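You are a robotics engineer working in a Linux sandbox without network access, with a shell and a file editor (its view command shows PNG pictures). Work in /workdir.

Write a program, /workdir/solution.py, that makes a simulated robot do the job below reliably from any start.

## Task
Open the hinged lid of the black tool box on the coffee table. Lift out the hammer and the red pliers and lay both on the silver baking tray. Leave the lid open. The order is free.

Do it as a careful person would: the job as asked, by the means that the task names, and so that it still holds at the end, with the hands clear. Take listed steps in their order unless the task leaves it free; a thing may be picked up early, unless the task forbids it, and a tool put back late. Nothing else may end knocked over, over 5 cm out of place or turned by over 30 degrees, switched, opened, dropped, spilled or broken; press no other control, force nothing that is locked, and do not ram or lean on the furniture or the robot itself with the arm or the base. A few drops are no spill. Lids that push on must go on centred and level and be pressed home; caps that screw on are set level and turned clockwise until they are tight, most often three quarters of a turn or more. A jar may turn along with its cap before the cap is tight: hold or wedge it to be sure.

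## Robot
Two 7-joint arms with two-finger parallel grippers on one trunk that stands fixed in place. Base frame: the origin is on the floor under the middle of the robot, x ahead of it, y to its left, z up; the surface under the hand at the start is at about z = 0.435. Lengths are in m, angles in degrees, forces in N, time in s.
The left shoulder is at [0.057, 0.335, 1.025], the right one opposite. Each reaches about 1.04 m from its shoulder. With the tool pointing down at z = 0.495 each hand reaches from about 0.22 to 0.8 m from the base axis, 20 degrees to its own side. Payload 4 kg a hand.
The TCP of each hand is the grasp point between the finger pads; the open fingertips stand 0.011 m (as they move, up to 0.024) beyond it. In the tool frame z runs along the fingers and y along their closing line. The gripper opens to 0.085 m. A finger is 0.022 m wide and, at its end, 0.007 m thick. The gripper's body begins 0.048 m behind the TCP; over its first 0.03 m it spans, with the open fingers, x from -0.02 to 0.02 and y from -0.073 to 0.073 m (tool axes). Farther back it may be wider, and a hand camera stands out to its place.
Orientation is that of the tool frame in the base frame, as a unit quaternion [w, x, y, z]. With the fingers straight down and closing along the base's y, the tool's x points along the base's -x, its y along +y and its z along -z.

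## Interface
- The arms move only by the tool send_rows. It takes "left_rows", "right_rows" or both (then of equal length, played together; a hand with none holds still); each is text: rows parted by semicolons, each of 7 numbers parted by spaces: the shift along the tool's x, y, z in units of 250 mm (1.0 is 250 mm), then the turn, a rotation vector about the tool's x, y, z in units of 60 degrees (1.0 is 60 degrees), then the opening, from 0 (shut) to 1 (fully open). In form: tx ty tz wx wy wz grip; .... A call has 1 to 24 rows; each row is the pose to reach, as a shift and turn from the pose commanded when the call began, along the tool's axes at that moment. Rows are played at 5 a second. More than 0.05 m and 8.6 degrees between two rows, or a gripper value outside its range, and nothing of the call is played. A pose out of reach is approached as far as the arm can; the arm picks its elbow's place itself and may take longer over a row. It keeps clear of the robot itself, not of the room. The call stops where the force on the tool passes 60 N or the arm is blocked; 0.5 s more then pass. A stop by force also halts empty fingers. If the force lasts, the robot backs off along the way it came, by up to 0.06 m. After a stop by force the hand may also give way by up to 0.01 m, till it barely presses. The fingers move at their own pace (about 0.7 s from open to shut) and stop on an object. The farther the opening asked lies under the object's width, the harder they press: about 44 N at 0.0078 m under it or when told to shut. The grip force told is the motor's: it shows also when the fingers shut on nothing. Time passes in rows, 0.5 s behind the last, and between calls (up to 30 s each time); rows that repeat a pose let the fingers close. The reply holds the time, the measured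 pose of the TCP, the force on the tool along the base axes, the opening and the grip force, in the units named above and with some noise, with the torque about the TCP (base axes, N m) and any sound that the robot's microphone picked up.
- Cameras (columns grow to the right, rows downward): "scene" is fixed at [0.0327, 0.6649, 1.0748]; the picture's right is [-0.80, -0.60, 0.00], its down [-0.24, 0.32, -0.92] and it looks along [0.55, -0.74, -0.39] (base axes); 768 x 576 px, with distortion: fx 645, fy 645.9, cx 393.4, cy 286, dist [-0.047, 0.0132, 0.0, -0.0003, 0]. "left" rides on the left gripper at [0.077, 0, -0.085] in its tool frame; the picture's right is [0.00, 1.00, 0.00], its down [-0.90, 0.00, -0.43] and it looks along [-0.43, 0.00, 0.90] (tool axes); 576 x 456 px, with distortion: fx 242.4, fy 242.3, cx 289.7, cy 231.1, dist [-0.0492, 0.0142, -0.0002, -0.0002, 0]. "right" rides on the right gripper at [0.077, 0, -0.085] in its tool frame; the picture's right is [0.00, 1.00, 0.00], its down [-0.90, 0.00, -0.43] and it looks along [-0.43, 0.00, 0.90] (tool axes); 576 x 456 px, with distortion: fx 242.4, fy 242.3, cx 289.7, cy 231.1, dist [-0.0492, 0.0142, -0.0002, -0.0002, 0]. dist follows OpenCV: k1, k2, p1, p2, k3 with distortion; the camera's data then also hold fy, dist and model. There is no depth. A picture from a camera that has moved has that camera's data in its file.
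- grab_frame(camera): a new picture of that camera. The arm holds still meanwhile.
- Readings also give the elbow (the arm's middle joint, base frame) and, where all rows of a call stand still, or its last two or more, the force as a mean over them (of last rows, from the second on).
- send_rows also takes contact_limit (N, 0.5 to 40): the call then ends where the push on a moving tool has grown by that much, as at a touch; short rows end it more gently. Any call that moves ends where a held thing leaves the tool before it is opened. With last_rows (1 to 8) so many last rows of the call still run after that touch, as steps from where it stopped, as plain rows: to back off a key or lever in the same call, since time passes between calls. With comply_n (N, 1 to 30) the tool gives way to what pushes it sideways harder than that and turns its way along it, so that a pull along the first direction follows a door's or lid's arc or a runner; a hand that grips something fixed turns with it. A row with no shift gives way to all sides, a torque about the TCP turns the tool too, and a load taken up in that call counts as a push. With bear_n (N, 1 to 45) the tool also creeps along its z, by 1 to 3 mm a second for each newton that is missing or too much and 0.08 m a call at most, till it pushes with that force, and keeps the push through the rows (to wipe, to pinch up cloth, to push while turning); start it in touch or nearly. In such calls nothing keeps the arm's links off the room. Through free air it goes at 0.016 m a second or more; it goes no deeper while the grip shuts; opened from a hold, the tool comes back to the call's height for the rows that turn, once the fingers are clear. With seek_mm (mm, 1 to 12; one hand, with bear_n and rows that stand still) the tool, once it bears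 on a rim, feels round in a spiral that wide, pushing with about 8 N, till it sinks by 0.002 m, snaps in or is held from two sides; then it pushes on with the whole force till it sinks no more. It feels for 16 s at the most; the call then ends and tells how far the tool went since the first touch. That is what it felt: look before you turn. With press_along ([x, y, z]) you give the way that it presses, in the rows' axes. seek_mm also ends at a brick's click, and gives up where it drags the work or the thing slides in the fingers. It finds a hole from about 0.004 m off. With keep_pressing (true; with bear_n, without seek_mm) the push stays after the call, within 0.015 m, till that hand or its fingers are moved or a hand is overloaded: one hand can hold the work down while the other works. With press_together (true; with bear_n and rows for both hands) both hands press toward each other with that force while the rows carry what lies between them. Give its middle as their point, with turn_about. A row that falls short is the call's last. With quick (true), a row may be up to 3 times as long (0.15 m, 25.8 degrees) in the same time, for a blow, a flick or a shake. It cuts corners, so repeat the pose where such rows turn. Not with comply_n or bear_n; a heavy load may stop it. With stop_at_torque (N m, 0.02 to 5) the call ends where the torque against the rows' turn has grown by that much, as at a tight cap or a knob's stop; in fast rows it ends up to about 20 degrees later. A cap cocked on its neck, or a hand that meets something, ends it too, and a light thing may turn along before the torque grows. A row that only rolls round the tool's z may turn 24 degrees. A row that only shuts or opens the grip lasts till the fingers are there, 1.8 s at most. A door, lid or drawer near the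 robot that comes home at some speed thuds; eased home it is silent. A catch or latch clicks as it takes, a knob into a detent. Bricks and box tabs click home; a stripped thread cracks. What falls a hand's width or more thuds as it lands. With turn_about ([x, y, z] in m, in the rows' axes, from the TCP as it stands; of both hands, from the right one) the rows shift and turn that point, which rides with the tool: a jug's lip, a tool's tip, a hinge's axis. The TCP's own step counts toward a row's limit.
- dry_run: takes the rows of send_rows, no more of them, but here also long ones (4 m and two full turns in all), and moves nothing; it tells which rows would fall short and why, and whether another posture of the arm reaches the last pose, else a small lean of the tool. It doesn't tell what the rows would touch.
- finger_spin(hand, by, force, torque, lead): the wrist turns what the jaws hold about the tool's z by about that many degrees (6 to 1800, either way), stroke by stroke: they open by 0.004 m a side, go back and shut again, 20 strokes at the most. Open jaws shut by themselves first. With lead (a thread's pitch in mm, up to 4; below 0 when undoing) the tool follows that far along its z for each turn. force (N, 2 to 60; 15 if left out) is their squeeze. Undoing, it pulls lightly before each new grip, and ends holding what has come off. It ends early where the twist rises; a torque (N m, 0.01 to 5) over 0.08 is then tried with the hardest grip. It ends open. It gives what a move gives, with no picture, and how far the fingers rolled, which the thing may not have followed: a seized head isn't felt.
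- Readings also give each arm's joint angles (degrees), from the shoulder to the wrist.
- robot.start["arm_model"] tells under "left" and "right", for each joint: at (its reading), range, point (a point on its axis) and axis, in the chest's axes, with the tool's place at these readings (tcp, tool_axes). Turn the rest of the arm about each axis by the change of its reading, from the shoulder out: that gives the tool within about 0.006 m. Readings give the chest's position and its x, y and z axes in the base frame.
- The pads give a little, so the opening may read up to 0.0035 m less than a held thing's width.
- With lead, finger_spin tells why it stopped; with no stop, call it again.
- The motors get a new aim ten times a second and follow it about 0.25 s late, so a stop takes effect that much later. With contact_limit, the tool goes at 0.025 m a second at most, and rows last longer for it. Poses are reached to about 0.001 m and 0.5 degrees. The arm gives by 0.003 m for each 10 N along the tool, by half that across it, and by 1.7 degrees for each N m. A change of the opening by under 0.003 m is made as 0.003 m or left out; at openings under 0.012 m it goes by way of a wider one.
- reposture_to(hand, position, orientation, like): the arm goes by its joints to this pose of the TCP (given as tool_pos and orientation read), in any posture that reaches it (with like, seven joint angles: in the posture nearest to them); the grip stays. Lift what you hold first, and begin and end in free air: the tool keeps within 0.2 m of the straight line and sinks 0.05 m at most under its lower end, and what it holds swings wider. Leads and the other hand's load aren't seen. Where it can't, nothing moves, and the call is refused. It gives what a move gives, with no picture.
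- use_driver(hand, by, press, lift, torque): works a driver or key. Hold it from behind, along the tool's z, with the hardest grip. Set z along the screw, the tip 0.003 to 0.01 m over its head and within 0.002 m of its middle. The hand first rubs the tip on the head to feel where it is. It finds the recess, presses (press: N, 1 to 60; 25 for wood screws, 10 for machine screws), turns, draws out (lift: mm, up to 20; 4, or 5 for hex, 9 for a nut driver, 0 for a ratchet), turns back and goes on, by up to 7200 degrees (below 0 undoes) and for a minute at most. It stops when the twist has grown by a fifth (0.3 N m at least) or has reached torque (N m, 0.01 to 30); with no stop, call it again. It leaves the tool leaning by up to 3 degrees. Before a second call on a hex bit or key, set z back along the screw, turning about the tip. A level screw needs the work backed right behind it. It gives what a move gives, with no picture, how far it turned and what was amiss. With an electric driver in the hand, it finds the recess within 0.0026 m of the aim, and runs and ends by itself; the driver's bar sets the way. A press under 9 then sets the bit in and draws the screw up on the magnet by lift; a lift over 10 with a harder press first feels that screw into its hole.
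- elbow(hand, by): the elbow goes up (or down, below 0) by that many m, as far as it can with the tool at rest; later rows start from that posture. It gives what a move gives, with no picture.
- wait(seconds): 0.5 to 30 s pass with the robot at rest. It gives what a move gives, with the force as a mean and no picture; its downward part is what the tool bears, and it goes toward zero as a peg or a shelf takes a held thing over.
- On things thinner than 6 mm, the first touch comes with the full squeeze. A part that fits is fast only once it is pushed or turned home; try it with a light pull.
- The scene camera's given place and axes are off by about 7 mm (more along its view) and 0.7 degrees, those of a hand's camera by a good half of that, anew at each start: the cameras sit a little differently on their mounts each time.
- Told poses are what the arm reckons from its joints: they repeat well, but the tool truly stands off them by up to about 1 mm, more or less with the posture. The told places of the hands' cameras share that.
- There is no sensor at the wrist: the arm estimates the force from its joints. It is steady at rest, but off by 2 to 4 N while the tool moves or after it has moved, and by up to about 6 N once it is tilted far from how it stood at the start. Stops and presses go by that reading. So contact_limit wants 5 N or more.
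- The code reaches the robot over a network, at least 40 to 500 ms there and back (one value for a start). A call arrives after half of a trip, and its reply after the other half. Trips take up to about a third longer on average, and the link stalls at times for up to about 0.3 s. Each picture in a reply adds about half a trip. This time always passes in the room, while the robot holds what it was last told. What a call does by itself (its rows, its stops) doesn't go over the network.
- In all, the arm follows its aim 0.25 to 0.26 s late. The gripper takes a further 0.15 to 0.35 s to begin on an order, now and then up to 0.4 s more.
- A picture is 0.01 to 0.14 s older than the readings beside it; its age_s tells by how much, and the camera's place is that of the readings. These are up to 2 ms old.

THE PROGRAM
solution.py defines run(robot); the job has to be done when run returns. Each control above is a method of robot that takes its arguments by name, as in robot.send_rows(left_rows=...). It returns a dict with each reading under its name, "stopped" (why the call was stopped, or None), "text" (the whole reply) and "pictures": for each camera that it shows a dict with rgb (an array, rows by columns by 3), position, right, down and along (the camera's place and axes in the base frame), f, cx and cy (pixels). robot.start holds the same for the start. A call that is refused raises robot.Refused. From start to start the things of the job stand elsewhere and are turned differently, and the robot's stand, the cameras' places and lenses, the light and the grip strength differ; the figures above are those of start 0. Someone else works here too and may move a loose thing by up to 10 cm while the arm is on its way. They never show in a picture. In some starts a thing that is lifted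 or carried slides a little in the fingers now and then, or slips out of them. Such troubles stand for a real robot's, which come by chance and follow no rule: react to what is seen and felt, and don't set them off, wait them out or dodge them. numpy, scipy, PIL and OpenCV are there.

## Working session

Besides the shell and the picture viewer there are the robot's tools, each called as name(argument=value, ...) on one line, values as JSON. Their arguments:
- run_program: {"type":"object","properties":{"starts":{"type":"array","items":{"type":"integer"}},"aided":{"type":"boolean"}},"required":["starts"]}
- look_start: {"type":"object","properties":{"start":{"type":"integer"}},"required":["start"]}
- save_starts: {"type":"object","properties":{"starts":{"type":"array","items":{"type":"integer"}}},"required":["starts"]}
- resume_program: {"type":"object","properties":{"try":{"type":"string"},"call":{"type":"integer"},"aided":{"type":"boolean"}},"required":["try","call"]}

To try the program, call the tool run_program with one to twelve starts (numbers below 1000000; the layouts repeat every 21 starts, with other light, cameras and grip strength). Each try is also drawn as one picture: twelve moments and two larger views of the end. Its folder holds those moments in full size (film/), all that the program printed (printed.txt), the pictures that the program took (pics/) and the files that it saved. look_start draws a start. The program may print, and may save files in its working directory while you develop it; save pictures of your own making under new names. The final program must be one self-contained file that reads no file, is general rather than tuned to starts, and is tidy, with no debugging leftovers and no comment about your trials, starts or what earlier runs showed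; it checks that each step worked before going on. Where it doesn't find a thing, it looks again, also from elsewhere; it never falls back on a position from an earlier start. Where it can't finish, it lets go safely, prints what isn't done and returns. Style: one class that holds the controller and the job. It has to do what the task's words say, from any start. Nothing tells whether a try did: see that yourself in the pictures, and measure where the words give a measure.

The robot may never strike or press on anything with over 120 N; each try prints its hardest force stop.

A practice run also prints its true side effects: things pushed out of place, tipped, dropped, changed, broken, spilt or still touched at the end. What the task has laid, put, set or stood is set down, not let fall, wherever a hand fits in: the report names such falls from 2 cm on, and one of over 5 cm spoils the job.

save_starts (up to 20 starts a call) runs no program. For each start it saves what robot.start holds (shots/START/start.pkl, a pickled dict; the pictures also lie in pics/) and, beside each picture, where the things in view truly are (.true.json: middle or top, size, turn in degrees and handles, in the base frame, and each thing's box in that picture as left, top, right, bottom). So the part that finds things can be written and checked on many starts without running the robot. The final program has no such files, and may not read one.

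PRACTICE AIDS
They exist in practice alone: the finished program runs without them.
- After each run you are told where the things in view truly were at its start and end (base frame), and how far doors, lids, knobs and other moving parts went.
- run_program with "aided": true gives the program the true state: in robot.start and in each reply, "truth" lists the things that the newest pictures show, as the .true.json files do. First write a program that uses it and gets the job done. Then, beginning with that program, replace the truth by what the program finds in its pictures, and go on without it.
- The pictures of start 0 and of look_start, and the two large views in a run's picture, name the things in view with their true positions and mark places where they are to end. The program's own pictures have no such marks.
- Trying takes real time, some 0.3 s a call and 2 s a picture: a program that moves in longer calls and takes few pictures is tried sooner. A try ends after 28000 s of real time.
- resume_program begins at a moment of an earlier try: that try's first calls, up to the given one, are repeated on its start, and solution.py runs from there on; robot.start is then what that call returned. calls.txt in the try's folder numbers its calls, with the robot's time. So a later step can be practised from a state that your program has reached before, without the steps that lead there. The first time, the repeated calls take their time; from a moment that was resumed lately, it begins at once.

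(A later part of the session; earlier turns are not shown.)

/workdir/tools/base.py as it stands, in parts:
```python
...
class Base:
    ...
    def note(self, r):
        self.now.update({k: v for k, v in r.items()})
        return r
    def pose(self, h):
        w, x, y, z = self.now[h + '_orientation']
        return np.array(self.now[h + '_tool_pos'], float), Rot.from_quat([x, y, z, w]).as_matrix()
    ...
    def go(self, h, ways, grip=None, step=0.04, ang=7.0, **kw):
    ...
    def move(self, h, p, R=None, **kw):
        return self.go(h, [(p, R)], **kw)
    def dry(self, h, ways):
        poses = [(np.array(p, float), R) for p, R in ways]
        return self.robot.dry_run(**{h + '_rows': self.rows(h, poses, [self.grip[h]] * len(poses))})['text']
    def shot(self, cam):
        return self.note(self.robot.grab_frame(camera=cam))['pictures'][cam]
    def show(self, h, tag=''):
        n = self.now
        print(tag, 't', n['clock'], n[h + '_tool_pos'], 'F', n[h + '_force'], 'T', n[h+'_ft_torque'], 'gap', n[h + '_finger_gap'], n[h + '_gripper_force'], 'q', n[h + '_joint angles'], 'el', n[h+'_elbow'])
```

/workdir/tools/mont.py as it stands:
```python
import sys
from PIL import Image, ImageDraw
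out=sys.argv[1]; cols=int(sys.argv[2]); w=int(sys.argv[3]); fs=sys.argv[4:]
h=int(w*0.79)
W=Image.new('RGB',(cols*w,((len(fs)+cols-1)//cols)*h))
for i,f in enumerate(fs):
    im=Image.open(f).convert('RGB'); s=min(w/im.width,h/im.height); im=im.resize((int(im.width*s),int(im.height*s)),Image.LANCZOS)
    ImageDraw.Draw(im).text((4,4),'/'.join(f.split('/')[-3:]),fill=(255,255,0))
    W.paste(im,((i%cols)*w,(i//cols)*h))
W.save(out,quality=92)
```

```bash
cd /workdir; cut -c1-420 runs/004_start2/printed.txt | head -30; python3 tools/mont.py out/a.jpg 3 576 $(ls runs/004_start2/pics/*.png | grep -v 000_ | sed -n '1p;2p;3p;6p;8p;10p')
```

```text
[{'name': 'tool box lid', 'centre': [0.57, 0.065, 0.602], 'handles': [[0.57, 0.171, 0.565]], 'moves': 'turns', 'axis': [1.0, 0.0, 0.0], 'pivot': [0.57, -0.042, 0.559], 'now': -0.0, 'shut_open': [0.0, 105.0]}, {'name': 'baking tray', 'centre': [0.736, -0.235, 0.444], 'size': [0.39, 0.27, 0.018], 'yaw': -9.0, 'tilt': 0, 'foot_top_z': [0.435, 0.453]}, {'name': 'tool box', 'centre': [0.57, 0.064, 0.496], 'size': [0.4, 0.
stopped: stopped in row 7 (left hand): the force on the tool changed by as much as was asked; the commanded pose now lies on the row's line, as far along as the tool got
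touch t 5.6 [0.5697, 0.0648, 0.6573] F [0.4, -0.9, -0.2] T [0.12, 0.15, 0.24] gap 0.0 21.8 q [8.9, 70.6, -37.2, 76.6, 49.0, 49.2, 120.0] el [0.452, 0.2759, 1.168]
 t 6.7 [0.5699, 0.065, 0.6573] F [0.7, -0.9, -0.8] T [0.11, 0.13, 0.23] gap 0.0 21.5 q [8.9, 70.5, -37.2, 76.6, 49.0, 49.1, 120.0] el [0.4519, 0.2759, 1.1689]
 t 7.5 [0.5694, 0.0659, 0.6798] F [0.5, -1.1, 0.0] T [0.18, 0.28, -0.06] gap 0.0 22.1 q [8.3, 68.4, -38.4, 77.0, 48.0, 51.1, 121.2] el [0.447, 0.2809, 1.1829]
stopped: stopped in row 11 (left hand): the force on the tool changed by as much as was asked; the commanded pose now lies on the row's line, as far along as the tool got
touch t 11.3 [0.5706, 0.1146, 0.6384] F [-0.4, -0.7, 0.5] T [0.09, 0.23, 0.03] gap 0.0 16.6 q [4.1, 70.8, -35.5, 80.9, 50.9, 45.0, 121.7] el [0.456, 0.3081, 1.1669]
 t 12.4 [0.5709, 0.115, 0.6384] F [-0.1, -0.6, -0.1] T [0.1, 0.22, 0.03] gap 0.0 16.7 q [4.0, 70.8, -35.5, 81.0, 50.9, 45.0, 121.7] el [0.4563, 0.3092, 1.1669]
 t 13.4 [0.5697, 0.1156, 0.6798] F [0.1, -0.8, -0.9] T [0.2, 0.07, 0.09] gap 0.0 22.0 q [2.9, 66.6, -37.6, 82.3, 48.8, 48.2, 122.8] el [0.4441, 0.3169, 1.1957]
stopped: stopped in row 11 (left hand): the force on the tool changed by as much as was asked; the commanded pose now lies on the row's line, as far along as the tool got
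touch t 17.4 [0.5712, 0.0145, 0.6382] F [-1.0, 0.9, 0.4] T [-0.03, 0.12, 0.1] gap 0.0 16.7 q [14.6, 74.5, -36.7, 69.1, 47.3, 50.9, 119.8] el [0.4528, 0.234, 1.1412]
 t 18.5 [0.5712, 0.0143, 0.6383] F [-0.8, 0.2, -0.4] T [-0.01, 0.11, 0.1] gap 0.0 22.0 q [14.6, 74.5, -36.7, 69.1, 47.3, 50.9, 119.8] el [0.4528, 0.234, 1.1412]
 t 19.5 [0.5684, 0.0161, 0.6797] F [0.4, 0.4, -1.7] T [0.05, 0.09, 0.09] gap 0.0 21.6 q [14.1, 70.2, -37.9, 70.8, 45.8, 53.9, 119.8] el [0.444, 0.24, 1.171]
 t 21.1 [0.5705, 0.0639, 0.6804] F [0.4, -0.3, -0.7] T [0.2, 0.02, -0.05] gap 0.0512 0.1 q [9.0, 68.1, -37.3, 76.7, 46.8, 50.8, 121.2] el [0.4448, 0.276, 1.185]
stopped: stopped in row 12 (left hand): the force on the tool changed by as much as was asked; the commanded pose now lies on the row's line, as far along as the tool got
touch open t 24.0 [0.5707, 0.0645, 0.6352] F [-0.8, 0.0, 1.5] T [0.18, 0.07, 0.07] gap 0.0512 0.1 q [10.0, 72.5, -35.1, 75.6, 48.7, 47.2, 120.4] el [0.4548, 0.2672, 1.1551]
 t 24.9 [0.5701, 0.0646, 0.6418] F [0.9, 0.0, -0.5] T [0.1, 0.21, 0.04] gap 0.0512 0.0 q [9.4, 71.7, -35.6, 76.3, 48.5, 47.0, 120.5] el [0.4539, 0.2708, 1.16]
shut t 26.5 [0.5701, 0.0641, 0.6417] F [-0.3, -0.1, 1.3] T [-0.31, -0.04, -0.06] gap 0.0216 26.7 q [9.7, 72.1, -35.8, 75.2, 48.0, 48.3, 121.1] el [0.4551, 0.269, 1.158]
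a=2 t 27.7 [0.5702, 0.0635, 0.6423] F [1.3, 3.1, -8.7] T [-0.37, -0.02, 0.03] gap 0.0221 26.8 q [11.0, 72.2, -35.2, 74.1, 47.9, 50.1, 120.7] el [0.4531, 0.2599, 1.1572]
0.1
a=4 t 28.9 [0.5675, 0.0576, 0.6425] F [-0.7, 1.1, -20.0] T [-0.15, 0.16, -0.08] gap 0.0221 27.0 q [13.6, 72.4, -34.2, 72.4, 47.9, 52.5, 119.4] el [0.45, 0.2419, 1.1561]
0.2
a=6 t 30.1 [0.5715, 0.0515, 0.6594] F [-0.6, -2.5, -10.1] T [0.3, 0.13, 0.31] gap 0.0221 26.8 q [15.6, 71.8, -34.1, 69.3, 46.8, 57.1, 119.6] el [0.4451, 0.229, 1.1599]
9.1
a=10 t 31.4 [0.5716, 0.0494, 0.6609] F [-1.3, -2.9, -5.2] T [-0.1, 0.15, 0.43] gap 0.0221 26.4 q [17.9, 72.3, -33.1, 66.9, 46.8, 60.3, 119.2] el [0.442, 0.2131, 1.156]
9.9
a=15 t 32.9 [0.5715, 0.0409, 0.6679] F [3.4, 0.7, -4.1] T [0.18, 0.32, 0.27] gap 0.0221 26.6 q [23.0, 74.1, -31.3, 60.0, 46.3, 68.2, 119.3] el [0.4341, 0.178, 1.1441]
14.3
a=20 t 37.4 [0.5711, 0.0341, 0.672] F [4.1, 2.3, -1.0] T [0.2, -0.01, 0.32] gap 0.0221 26.9 q [54.6, 76.7, 44.3, 57.9, -30.6, 67.6, 158.9] el [0.3039, -0.0008, 1.1169]
17.2
```

View /workdir/out/a.jpg

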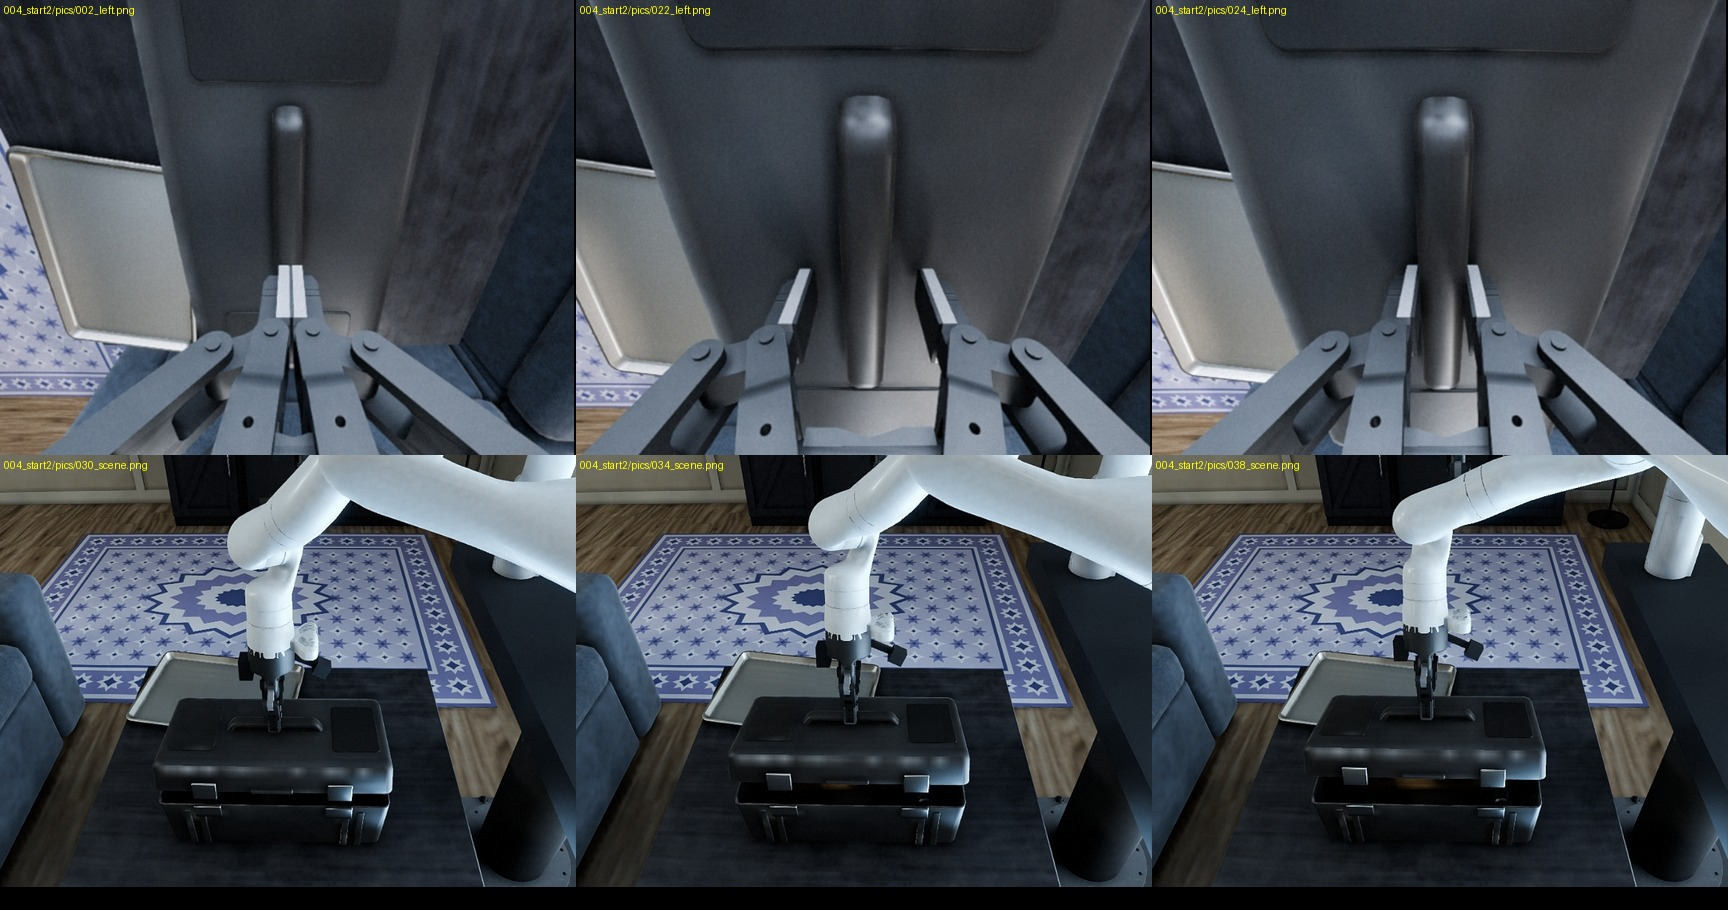

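```bash
cd /workdir; cat > tools/kin.py <<'E'
import numpy as np, pickle
from scipy.spatial.transform import Rotation as Rot
from scipy.optimize import least_squares
class Arm:
    def __init__(s, m, chest):
        s.at=np.array(m['at']); s.lo,s.hi=np.array(m['range']).T
        s.pt=np.array(m['point'])+chest; s.ax=np.array(m['axis']); s.ax/=np.linalg.norm(s.ax,axis=1)[:,None]
        s.tcp=np.array(m['tcp'])+chest; s.R=np.array(m['tool_axes']).T
    def fk(s,q):
        R=np.eye(3); t=np.zeros(3); P=[];A=[]
        for i in range(7):
            P.append(R@s.pt[i]+t); A.append(R@s.ax[i])
            a=s.ax[i]; th=np.radians(q[i]-s.at[i]); K=np.array([[0,-a[2],a[1]],[a[2],0,-a[0]],[-a[1],a[0],0]])
            Ri=np.eye(3)+np.sin(th)*K+(1-np.cos(th))*K@K
            t=t+R@(s.pt[i]-Ri@s.pt[i]); R=R@Ri
        return R@s.tcp+t,R@s.R,np.array(P),np.array(A)
    def ik(s,p,R,q0,it=60,m=3):
        q=np.array(q0,float)
        for k in range(it):
            pp,RR,P,A=s.fk(q)
            e=np.r_[p-pp,0.3*Rot.from_matrix(R@RR.T).as_rotvec()]
            if np.linalg.norm(e)<3e-4: break
            J=np.vstack([np.cross(A,pp-P).T,0.3*A.T])
            free=np.ones(7)
            for _ in range(3):
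                Jf=J*free
                dq=np.degrees(Jf.T@np.linalg.solve(Jf@Jf.T+1e-4*np.eye(6),e))
                bad=((q+dq>s.hi-m)&(dq>0))|((q+dq<s.lo+m)&(dq<0))
                if not bad.any(): break
                free[bad]=0
            dq*=min(1,15/max(1e-9,np.abs(dq).max()))
            q=np.clip(q+dq,s.lo+m,s.hi-m)
        return q,np.linalg.norm(e)
def load(s=2):
    d=pickle.load(open(f'/workdir/shots/{s}/start.pkl','rb'))
    return {h:Arm(d['arm_model'][h],np.array(d['chest position'])) for h in('left','right')}
DOWN = np.array([[-1., 0, 0], [0, 1, 0], [0, 0, -1]]).T
def turn(axis, deg):
    v = np.zeros(3); v['xyz'.index(axis)] = np.radians(deg)
    return Rot.from_rotvec(v).as_matrix()
E
cat > tools/k1.py <<'E'
from kin import *
A=load(); a=A['right']
p,R,P,ax=a.fk([54.6*0+-4.7, 35.6, -41.3, 85.5, 24.5, 68.2, 139.4]); print(p,R.round(2)); print(np.linalg.norm(P[3]-P[1]),np.linalg.norm(P[5]-P[3]),np.linalg.norm(p-P[5]))
print(A['left'].fk([54.6, 76.7, 44.3, 57.9, -30.6, 67.6, 158.9])[0])
for box in [(0.406,0.061),(0.467,0.111),(0.57,0.065),(0.57,0.166),(0.694,0.061),(0.718,0.161)]:
  for flip in (0,):
    for phi in (-15,0,15,25,40):
        piv=np.array([box[0],box[1]-0.107,0.559]); p0=np.array([box[0]-0.03,box[1],0.640])
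        R0=turn('y',-phi)@DOWN@turn('z',180*flip)
        q=a.at.copy(); 
        if flip: q[6]-=180
        out=[]
        for th in range(0,106,5):
            T=turn('x',th); q,e=a.ik(piv+T@(p0-piv),T@R0,q)
            if e>1e-3: out.append(th)
        print(box,flip,phi,'fail',out,'qend',q.round(0), 'elbow',a.fk(q)[2][3].round(2))
E
cd tools; python3 k1.py
```

```text
[ 0.5188225  -0.16232759  0.94525191] [[-1.  0. -0.]
 [ 0.  1. -0.]
 [ 0. -0. -1.]]
0.42079226824685106 0.3145249590780335 0.3095002746266149
[0.57106945 0.03394878 0.67240989]
(0.406, 0.061) 0 -15 fail [75, 80, 85, 90, 95, 100, 105] qend [-62. 116. -71. 106.  40.  50. 172.] elbow [ 0.23 -0.67  0.85]
(0.406, 0.061) 0 0 fail [] qend [-31. 113. -11.  78. 125. -91.  93.] elbow [ 0.39 -0.53  0.86]
(0.406, 0.061) 0 15 fail [] qend [ -15.  114.    8.   89.   96. -112.  111.] elbow [ 0.43 -0.44  0.85]
(0.406, 0.061) 0 25 fail [45, 50] qend [-48. 120. -14.  95. 115. -77. 109.] elbow [ 0.3  -0.61  0.82]
(0.406, 0.061) 0 40 fail [40, 45, 50, 55, 60] qend [ -22.  123.    1.  103.   85. -112.  127.] elbow [ 0.39 -0.47  0.8 ]
(0.467, 0.111) 0 -15 fail [75, 80, 85, 90, 95, 100, 105] qend [-51. 117. -76.  97.  39.  48. 170.] elbow [ 0.29 -0.63  0.84]
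(0.467, 0.111) 0 0 fail [75, 80, 85, 90, 95, 100, 105] qend [-60. 120. -62. 117.  64.  12. 154.] elbow [ 0.24 -0.65  0.82]
(0.467, 0.111) 0 15 fail [] qend [  -5.  112.    7.   84.   83. -114.  102.] elbow [ 0.45 -0.37  0.86]
(0.467, 0.111) 0 25 fail [] qend [  -6.  114.    3.   91.   78. -114.  108.] elbow [ 0.44 -0.38  0.85]
(0.467, 0.111) 0 40 fail [75, 80, 85, 90, 95, 100, 105] qend [  81.  122.   26.  113.  -60. -109.   19.] elbow [0.12 0.02 0.8 ]
(0.57, 0.065) 0 -15 fail [70, 75, 80, 85, 90, 95, 100, 105] qend [-45. 116. -87.  77.  35.  65. 169.] elbow [ 0.32 -0.61  0.84]
(0.57, 0.065) 0 0 fail [75, 80, 85, 90, 95, 100, 105] qend [-54. 120. -82.  89.  39.  47. 168.] elbow [ 0.26 -0.63  0.82]
(0.57, 0.065) 0 15 fail [] qend [-22. 111. -10.  66.  99. -96.  82.] elbow [ 0.42 -0.48  0.87]
(0.57, 0.065) 0 25 fail [] qend [  -8.  110.    8.   77.   71. -113.   88.] elbow [ 0.45 -0.39  0.88]
(0.57, 0.065) 0 40 fail [70, 75, 80, 85, 90, 95, 100, 105] qend [  52.  114.   37.  104.  -29. -112.   29.] elbow [ 0.3  -0.03  0.85]
(0.57, 0.166) 0 -15 fail [0, 25, 30, 35, 40, 45, 50, 55, 60, 65, 70, 75, 80, 85, 90, 95, 100, 105] qend [  11.  107.   87.   14. -169.  110.  170.] elbow [ 0.46 -0.27  0.9 ]
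(0.57, 0.166) 0 0 fail [75, 80, 85, 90, 95, 100, 105] qend [-42. 114. -75.  93.  33.  28. 172.] elbow [ 0.34 -0.6   0.86]
(0.57, 0.166) 0 15 fail [] qend [-10. 112. -12.  68.  89. -93.  87.] elbow [ 0.45 -0.4   0.87]
(0.57, 0.166) 0 25 fail [] qend [   6.  110.    5.   78.   58. -112.   88.] elbow [ 0.45 -0.29  0.88]
(0.57, 0.166) 0 40 fail [100, 105] qend [  60.  122.   39.   94.  -40. -113.   28.] elbow [ 0.24 -0.03  0.8 ]
(0.694, 0.061) 0 -15 fail [0, 5, 10, 15, 30, 35, 40, 45, 50, 55, 60, 65, 70, 75, 80, 85, 90, 95, 100, 105] qend [  -6.  106.   74.    6. -156.  112.  170.] elbow [ 0.46 -0.38  0.9 ]
(0.694, 0.061) 0 0 fail [70, 75, 80, 85, 90, 95, 100, 105] qend [-38. 117. -94.  61.  32.  61. 170.] elbow [ 0.35 -0.57  0.84]
(0.694, 0.061) 0 15 fail [75, 80, 85, 90, 95, 100, 105] qend [-47. 121. -87.  77.  35.  37. 168.] elbow [ 0.3  -0.6   0.82]
(0.694, 0.061) 0 25 fail [] qend [-17. 113. -12.  51.  85. -92.  68.] elbow [ 0.43 -0.45  0.86]
(0.694, 0.061) 0 40 fail [] qend [   8.  110.   21.   71.   29. -114.   64.] elbow [ 0.45 -0.28  0.88]
(0.718, 0.161) 0 -15 fail [0, 5, 10, 15, 20, 25, 30, 35, 40, 45, 50, 55, 60, 65, 70, 75, 80, 85, 90, 95, 100, 105] qend [  -4.  120. -152.   32.   86.   88.  172.] elbow [ 0.43 -0.37  0.82]
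(0.718, 0.161) 0 0 fail [0, 5, 10, 15, 40, 45, 50, 55, 60, 65, 70, 75, 80, 85, 90, 95, 100, 105] qend [   1.  110.   82.    6. -168.   96.  170.] elbow [ 0.45 -0.33  0.87]
(0.718, 0.161) 0 15 fail [0, 75, 80, 85, 90, 95, 100, 105] qend [-34. 116. -83.  74.  27.  28. 172.] elbow [ 0.37 -0.55  0.85]
(0.718, 0.161) 0 25 fail [] qend [-11. 116. -26.  47.  90. -80.  69.] elbow [ 0.43 -0.41  0.84]
(0.718, 0.161) 0 40 fail [] qend [  27.  113.   32.   67.    1. -107.   50.] elbow [ 0.41 -0.16  0.86]
```

```bash
cd /workdir; cat > tools/e3.py <<'E'
def run(robot):
    b = Base(robot)
    lid = [t for t in robot.start['truth'] if 'lid' in t['name']][0]
    c = np.array(lid['centre']); piv=np.array(lid['pivot'])
    def ang():
        b.shot('scene'); return [t for t in b.now['truth'] if 'lid' in t['name']][0]['now']
    b.move('left',[0.45,0.5,0.95],DOWN)
    h='right'
    R0=turn('y',-20)@DOWN
    p0=np.array([c[0]-0.02,c[1],0.642])
    b.move(h, p0+[0,0,0.08], R0, grip=0.6); b.show(h)
    b.move(h, p0, R0, step=0.01, contact_limit=8); b.show(h)
    b.move(h, p0, R0, grip=0); b.show(h,'shut'); b.shot(h)
    p0,R0=b.pose(h)
    def arc(a0,a1,n,**kw):
        return b.go(h,[(piv+turn('x',a)@(p0-piv), turn('x',a)@R0) for a in np.linspace(a0,a1,n+1)[1:]],**kw)
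    r=arc(0,10,10); b.show(h,'10'); print(r['text'][-300:])
    prev=10
    for a in [20,30,40,50,60,70,80,90,100,104]:
        arc(prev,a,4); prev=a; b.note(robot.wait(seconds=0.5)); b.show(h,'a=%d'%a)
        if a in (40,70,90,104): print(ang())
    p,R=b.pose(h)
    b.move(h,p,R,grip=0.5); b.move(h,p-0.06*R[:,2],R); print(ang())
    b.move('left',[c[0]+0.05,c[1]+0.03,0.80],DOWN); b.shot('left'); print(b.now['truth'])
    b.move('left',[c[0]+0.05,c[1]+0.01,0.65],DOWN); b.shot('left')
E
cat tools/base.py tools/e3.py > solution.py
```

```text
(no output)
```

run_program(starts=[2], aided=true)

```text
start 2: the program ran to its end; ended at 48 s after 37 calls; force stops 0; side effects: none; picture: runs/005_start2/film.png
truly, at the start (base frame, m): tool box lid middle [0.57, 0.065, 0.602], turned to -0.0 degrees (shut 0.0, open 105.0); baking tray middle [0.736, -0.235, 0.444], turned -9.0 degrees
truly, at the end (base frame, m): tool box lid middle [0.568, -0.099, 0.652], turned to 105.0 degrees (shut 0.0, open 105.0); hammer middle [0.569, 0.051, 0.455], turned 180.0 degrees; baking tray middle [0.736, -0.235, 0.444], turned -9.0 degrees; pliers middle [0.569, 0.143, 0.447], turned 180.0 degrees; tool box middle [0.569, 0.076, 0.496], turned 180.0 degrees
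truly, parts that move: tool box lid turns from 0 (shut) to 105 (open) degrees: -0 at the start, -0 to 105 on the way, 105 at the end
2, 0.12] gap 0.0221 27.0 q [44.4, 59.4, 15.4, 102.3, 56.6, -17.4, 77.6] el [0.3239, -0.0799, 1.2372]
a=30 t 17.9 [0.5503, 0.0092, 0.6848] F [4.6, 2.8, -5.2] T [-0.2, -0.39, 0.06] gap 0.0221 26.5 q [39.6, 60.0, 18.7, 108.8, 51.3, -35.3, 85.3] el [0.345, -0.1011, 1.234]
a=40 t 20.5 [0.5489, -0.0144, 0.6923] F [6.5, 2.9, -2.6] T [-0.02, 0.19, 0.27] gap 0.0221 27.2 q [31.5, 62.5, 18.2, 113.1, 50.6, -51.3, 91.6] el [0.3821, -0.139, 1.217]
37.7
a=50 t 23.2 [0.549, -0.0376, 0.6957] F [2.5, 4.0, 2.4] T [-0.19, 0.15, 0.2] gap 0.0221 26.8 q [22.8, 67.0, 17.1, 113.6, 54.6, -64.9, 94.5] el [0.42, -0.1851, 1.1871]
a=60 t 25.8 [0.5485, -0.0616, 0.6945] F [0.8, 1.9, 8.8] T [-0.22, -0.07, 0.01] gap 0.0221 26.7 q [13.7, 73.3, 15.0, 111.4, 59.8, -76.6, 97.1] el [0.4532, -0.2401, 1.144]
a=70 t 28.3 [0.5484, -0.0845, 0.6897] F [0.7, -1.9, 14.1] T [0.36, -0.04, 0.72] gap 0.0221 26.9 q [6.1, 80.4, 13.3, 106.2, 65.7, -85.9, 97.5] el [0.473, -0.2919, 1.094]
67.4
a=80 t 31.0 [0.5484, -0.1085, 0.6795] F [-2.6, -5.8, 20.6] T [0.45, -0.23, 0.76] gap 0.0221 26.5 q [0.1, 88.3, 12.3, 98.7, 70.5, -94.5, 95.7] el [0.481, -0.3351, 1.0361]
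a=90 t 33.5 [0.5514, -0.1287, 0.6627] F [4.8, -10.4, 15.5] T [0.43, -0.22, 1.01] gap 0.0221 27.1 q [-5.2, 97.0, 9.9, 87.9, 74.3, -100.9, 91.8] el [0.4748, -0.374, 0.9721]
91.7
a=100 t 36.2 [0.5475, -0.1396, 0.6423] F [7.1, -3.4, 1.6] T [0.62, -0.15, 0.83] gap 0.0224 27.0 q [-11.7, 105.6, 3.5, 76.6, 80.8, -102.0, 88.3] el [0.4561, -0.4169, 0.9109]
a=104 t 38.7 [0.5471, -0.1419, 0.6395] F [4.2, 5.8, -0.3] T [0.06, -0.44, 0.94] gap 0.0221 27.0 q [-14.6, 108.9, -0.5, 71.6, 84.8, -101.7, 85.6] el [0.444, -0.4349, 0.8891]
105.0
105.0
[{'name': 'tool box lid', 'centre': [0.568, -0.099, 0.652], 'handles': [[0.568, -0.091, 0.764]], 'moves': 'turns', 'axis': [1.0, -0.01, 0.0], 'pivot': [0.568, -0.03, 0.559], 'now': 105.0, 'shut_open': [0.0, 105.0]}, {'name': 'hammer', 'centre': [0.569, 0.051, 0.455], 'size': [0.31, 0.106, 0.031], 'yaw': 180.0, 'tilt': 0, 'foot_top_z': [0.439, 0.47], 'handles': [[0.639, 0.05, 0.452]]}, {'name': 'baking tray', 'centre': [0.736, -0.235, 0.444], 'size': [0.39, 0.27, 0.018], 'yaw': -9.0, 'tilt': 0, 'foot_top_z': [0.435, 0.453]}, {'name': 'pliers', 'centre': [0.569, 0.143, 0.447], 'size': [0.173, 0.04, 0.016], 'yaw': 180.0, 'tilt': 1, 'foot_top_z': [0.437, 0.456], 'handles': [[0.609, 0.135, 0.446]]}, {'name': 'tool box', 'centre': [0.569, 0.076, 0.496], 'size': [0.4, 0.208, 0.123], 'yaw': 180.0, 'tilt': 0, 'foot_top_z': [0.435, 0.558]}]
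```

```bash
cd /workdir; cut -c1-260 runs/005_start2/printed.txt | head -12; python3 tools/mont.py out/a.jpg 3 640 $(ls runs/005_start2/pics/*.png | grep -v 000_ | sed -n '1p;3p;5p;6p;7p;8p')
```

```text
 t 4.4 [0.5494, 0.0646, 0.7218] F [0.5, 1.5, -0.1] T [-0.18, 0.01, 0.05] gap 0.0512 0.0 q [36.7, 58.2, -16.1, 83.7, 52.5, 35.3, 93.6] el [0.349, -0.1211, 1.2479]
 t 8.2 [0.5509, 0.0654, 0.6422] F [0.9, 0.1, -1.5] T [-0.05, 0.01, 0.12] gap 0.0512 0.2 q [39.6, 66.5, -10.8, 81.7, 56.7, 28.4, 87.4] el [0.3599, -0.088, 1.1942]
shut t 10.0 [0.5491, 0.0635, 0.6418] F [0.1, -2.2, -0.9] T [0.01, -0.06, 0.16] gap 0.0221 26.4 q [39.7, 66.4, -10.7, 82.1, 56.7, 28.3, 87.1] el [0.3599, -0.088, 1.1942]
10 t 12.9 [0.5518, 0.0489, 0.6589] F [3.4, -1.0, -7.3] T [-0.04, 0.01, 0.06] gap 0.0221 26.6 q [38.4, 61.3, -3.0, 92.8, 62.4, 8.7, 78.3] el [0.3529, -0.105, 1.2272]
ght_gripper_force: 26.6
right_joint angles: [38.4, 61.3, -3.0, 92.8, 62.4, 8.7, 78.3]
right_elbow: [0.3529, -0.105, 1.2272]
right joints allow a turn about the tool's z of: [360.0, -110.0]
chest position: [0.0001, 0.0001, 1.0248]
chest axes: [[1.0, 0.0, -0.0002], [0.0, 1.0, 0.0], [0.0002, 0.0, 1.0]]
a=20 t 15.4 [0.5504, 0.0303, 0.6734] F [4.0, 0.4, -4.9] T [-0.01, -0.2, 0.12] gap 0.0221 27.0 q [44.4, 59.4, 15.4, 102.3, 56.6, -17.4, 77.6] el [0.3239, -0.0799, 1.2372]
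a=30 t 17.9 [0.5503, 0.0092, 0.6848] F [4.6, 2.8, -5.2] T [-0.2, -0.39, 0.06] gap 0.0221 26.5 q [39.6, 60.0, 18.7, 108.8, 51.3, -35.3, 85.3] el [0.345, -0.1011, 1.234]
```

View /workdir/out/a.jpg

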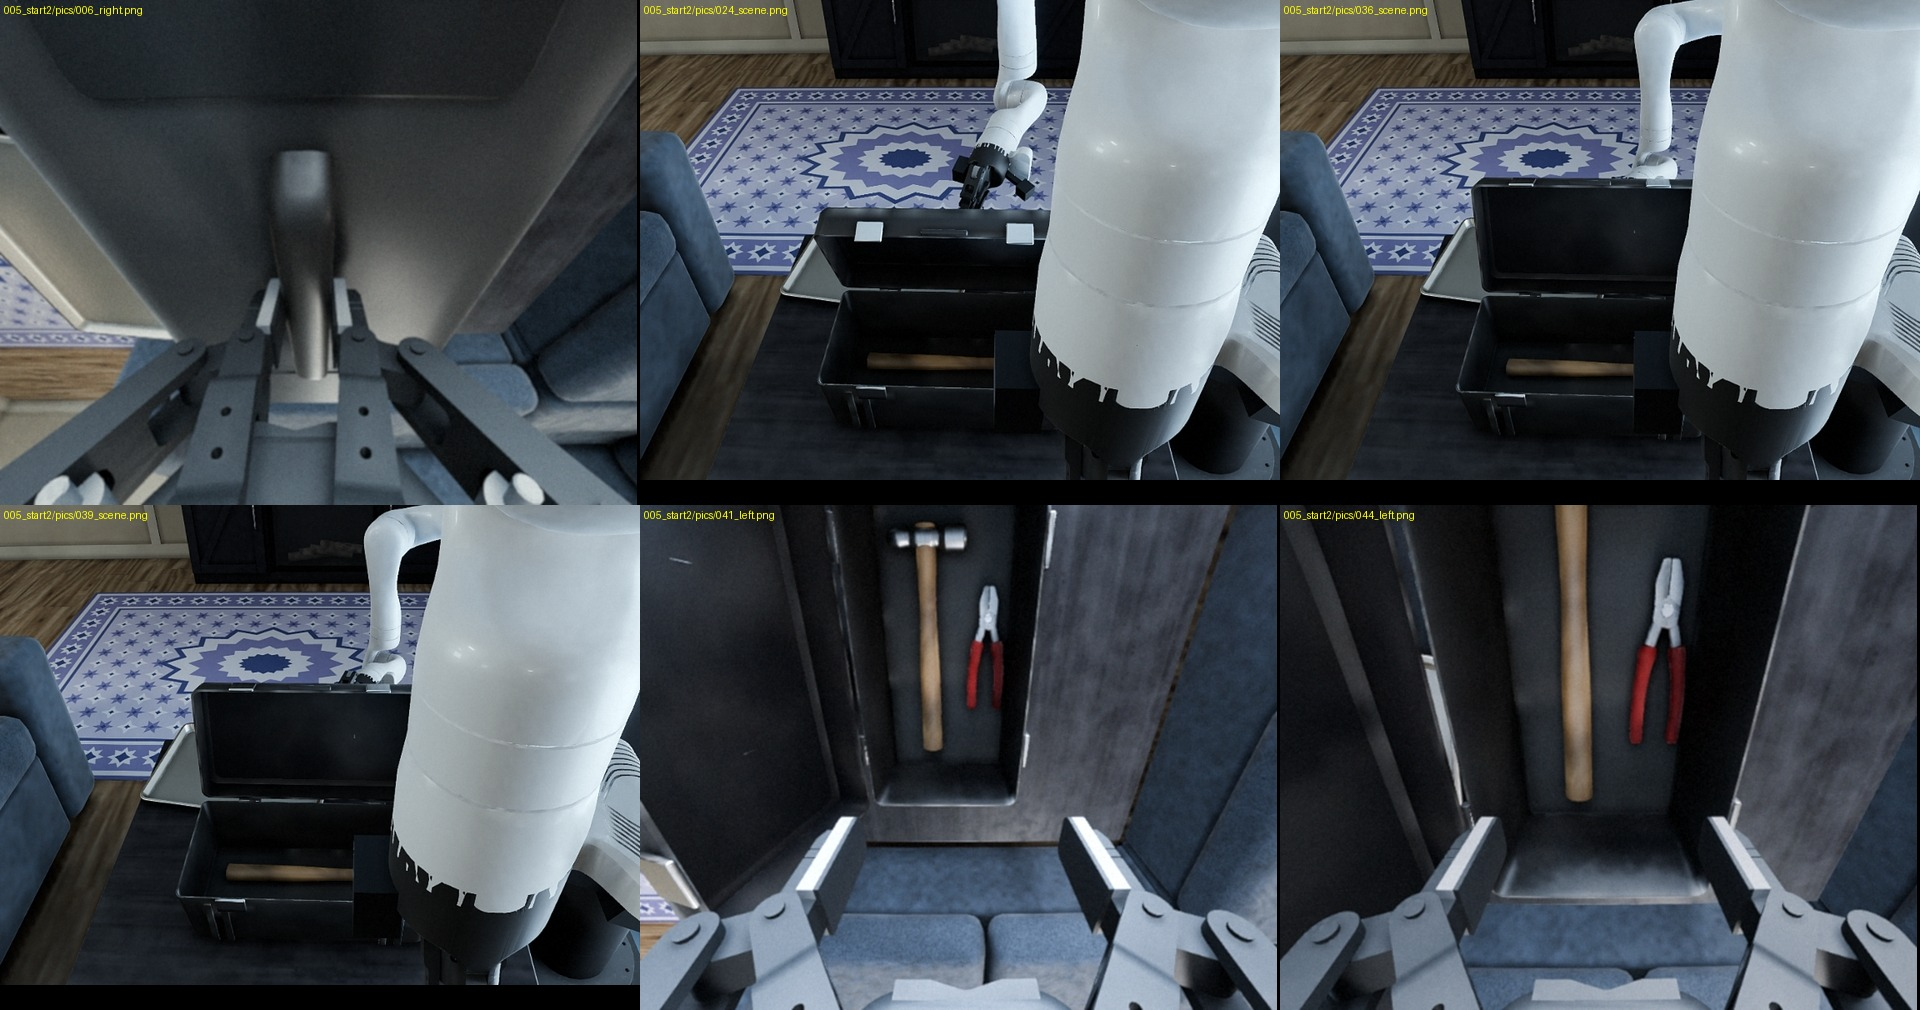

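```bash
cd /workdir; cat > tools/e4.py <<'E'
def run(robot):
    b = Base(robot)
    lid = [t for t in robot.start['truth'] if 'lid' in t['name']][0]
    c = np.array(lid['centre']); piv=np.array(lid['pivot'])
    # survey pictures
    b.move('right',[0.5,-0.3,0.85],DOWN); b.shot('right')
    b.move('left',[0.55,0.15,0.92],DOWN); b.shot('left')
    b.move('left',[c[0]+0.0,c[1]+0.0,0.78],DOWN); b.shot('left')
    b.move('left',[0.45,0.5,0.95],DOWN)
    h='right'
    R0=turn('y',-25)@DOWN
    b.move(h,[c[0]-0.06,c[1],0.76],turn('y',-10)@DOWN); b.shot(h); print('VIEW',b.now[h+'_tool_pos'],[(t['name'],t['centre']) for t in b.now['truth']])
    lid = [t for t in b.now['truth'] if 'lid' in t['name']][0]
    c = np.array(lid['centre']); piv=np.array(lid['pivot'])
    p0=np.array([c[0]-0.03,c[1],0.642])
    b.move(h, p0+[0,0,0.05], R0, grip=0.6); b.shot(h)
    print('DRY',b.dry(h,[(piv+turn('x',a)@(p0-piv), turn('x',a)@R0) for a in np.linspace(0,105,22)])[:400])
    b.move(h, p0, R0, step=0.01, contact_limit=8)
    b.move(h, p0, R0, grip=0); b.show(h,'shut')
    def rel(angles,**kw):
        p0,R0=b.pose(h)
        return b.go(h,[(piv+turn('x',a)@(p0-piv), turn('x',a)@R0) for a in angles],**kw)
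    p00,R00=b.pose(h)
    log=[]
    for i in range(14):
        rel([0.7]); p,R=b.pose(h); log.append((round((p[2]-p00[2])*1000,1),b.now[h+'_force'][2]))
        if i>2 and b.now[h+'_force'][2]>min(l[1] for l in log)+5: break
    print('CATCH',b.now[h+'_gripper_force'],log)
    p,R=b.pose(h); a=np.degrees(Rot.from_matrix(R@R00.T).as_rotvec()[0])
    for a1 in (35,70,100):
        rel(np.linspace(0,a1-a,12)[1:]); b.show(h,'a=%d'%a1)
        p,R=b.pose(h); a=np.degrees(Rot.from_matrix(R@R00.T).as_rotvec()[0])
    p,R=b.pose(h)
    b.move(h,p,R,grip=0.5); b.move(h,p-0.06*R[:,2],R); b.shot(h)
    b.move('left',[c[0]-0.02,c[1]+0.03,0.80],DOWN); b.shot('left')
    for t in b.now['truth']: print('TRUE',t)
    b.move('left',[c[0]-0.02,c[1]+0.02,0.66],DOWN); b.shot('left')
E
cat tools/base.py tools/e4.py > solution.py
```

```text
(no output)
```

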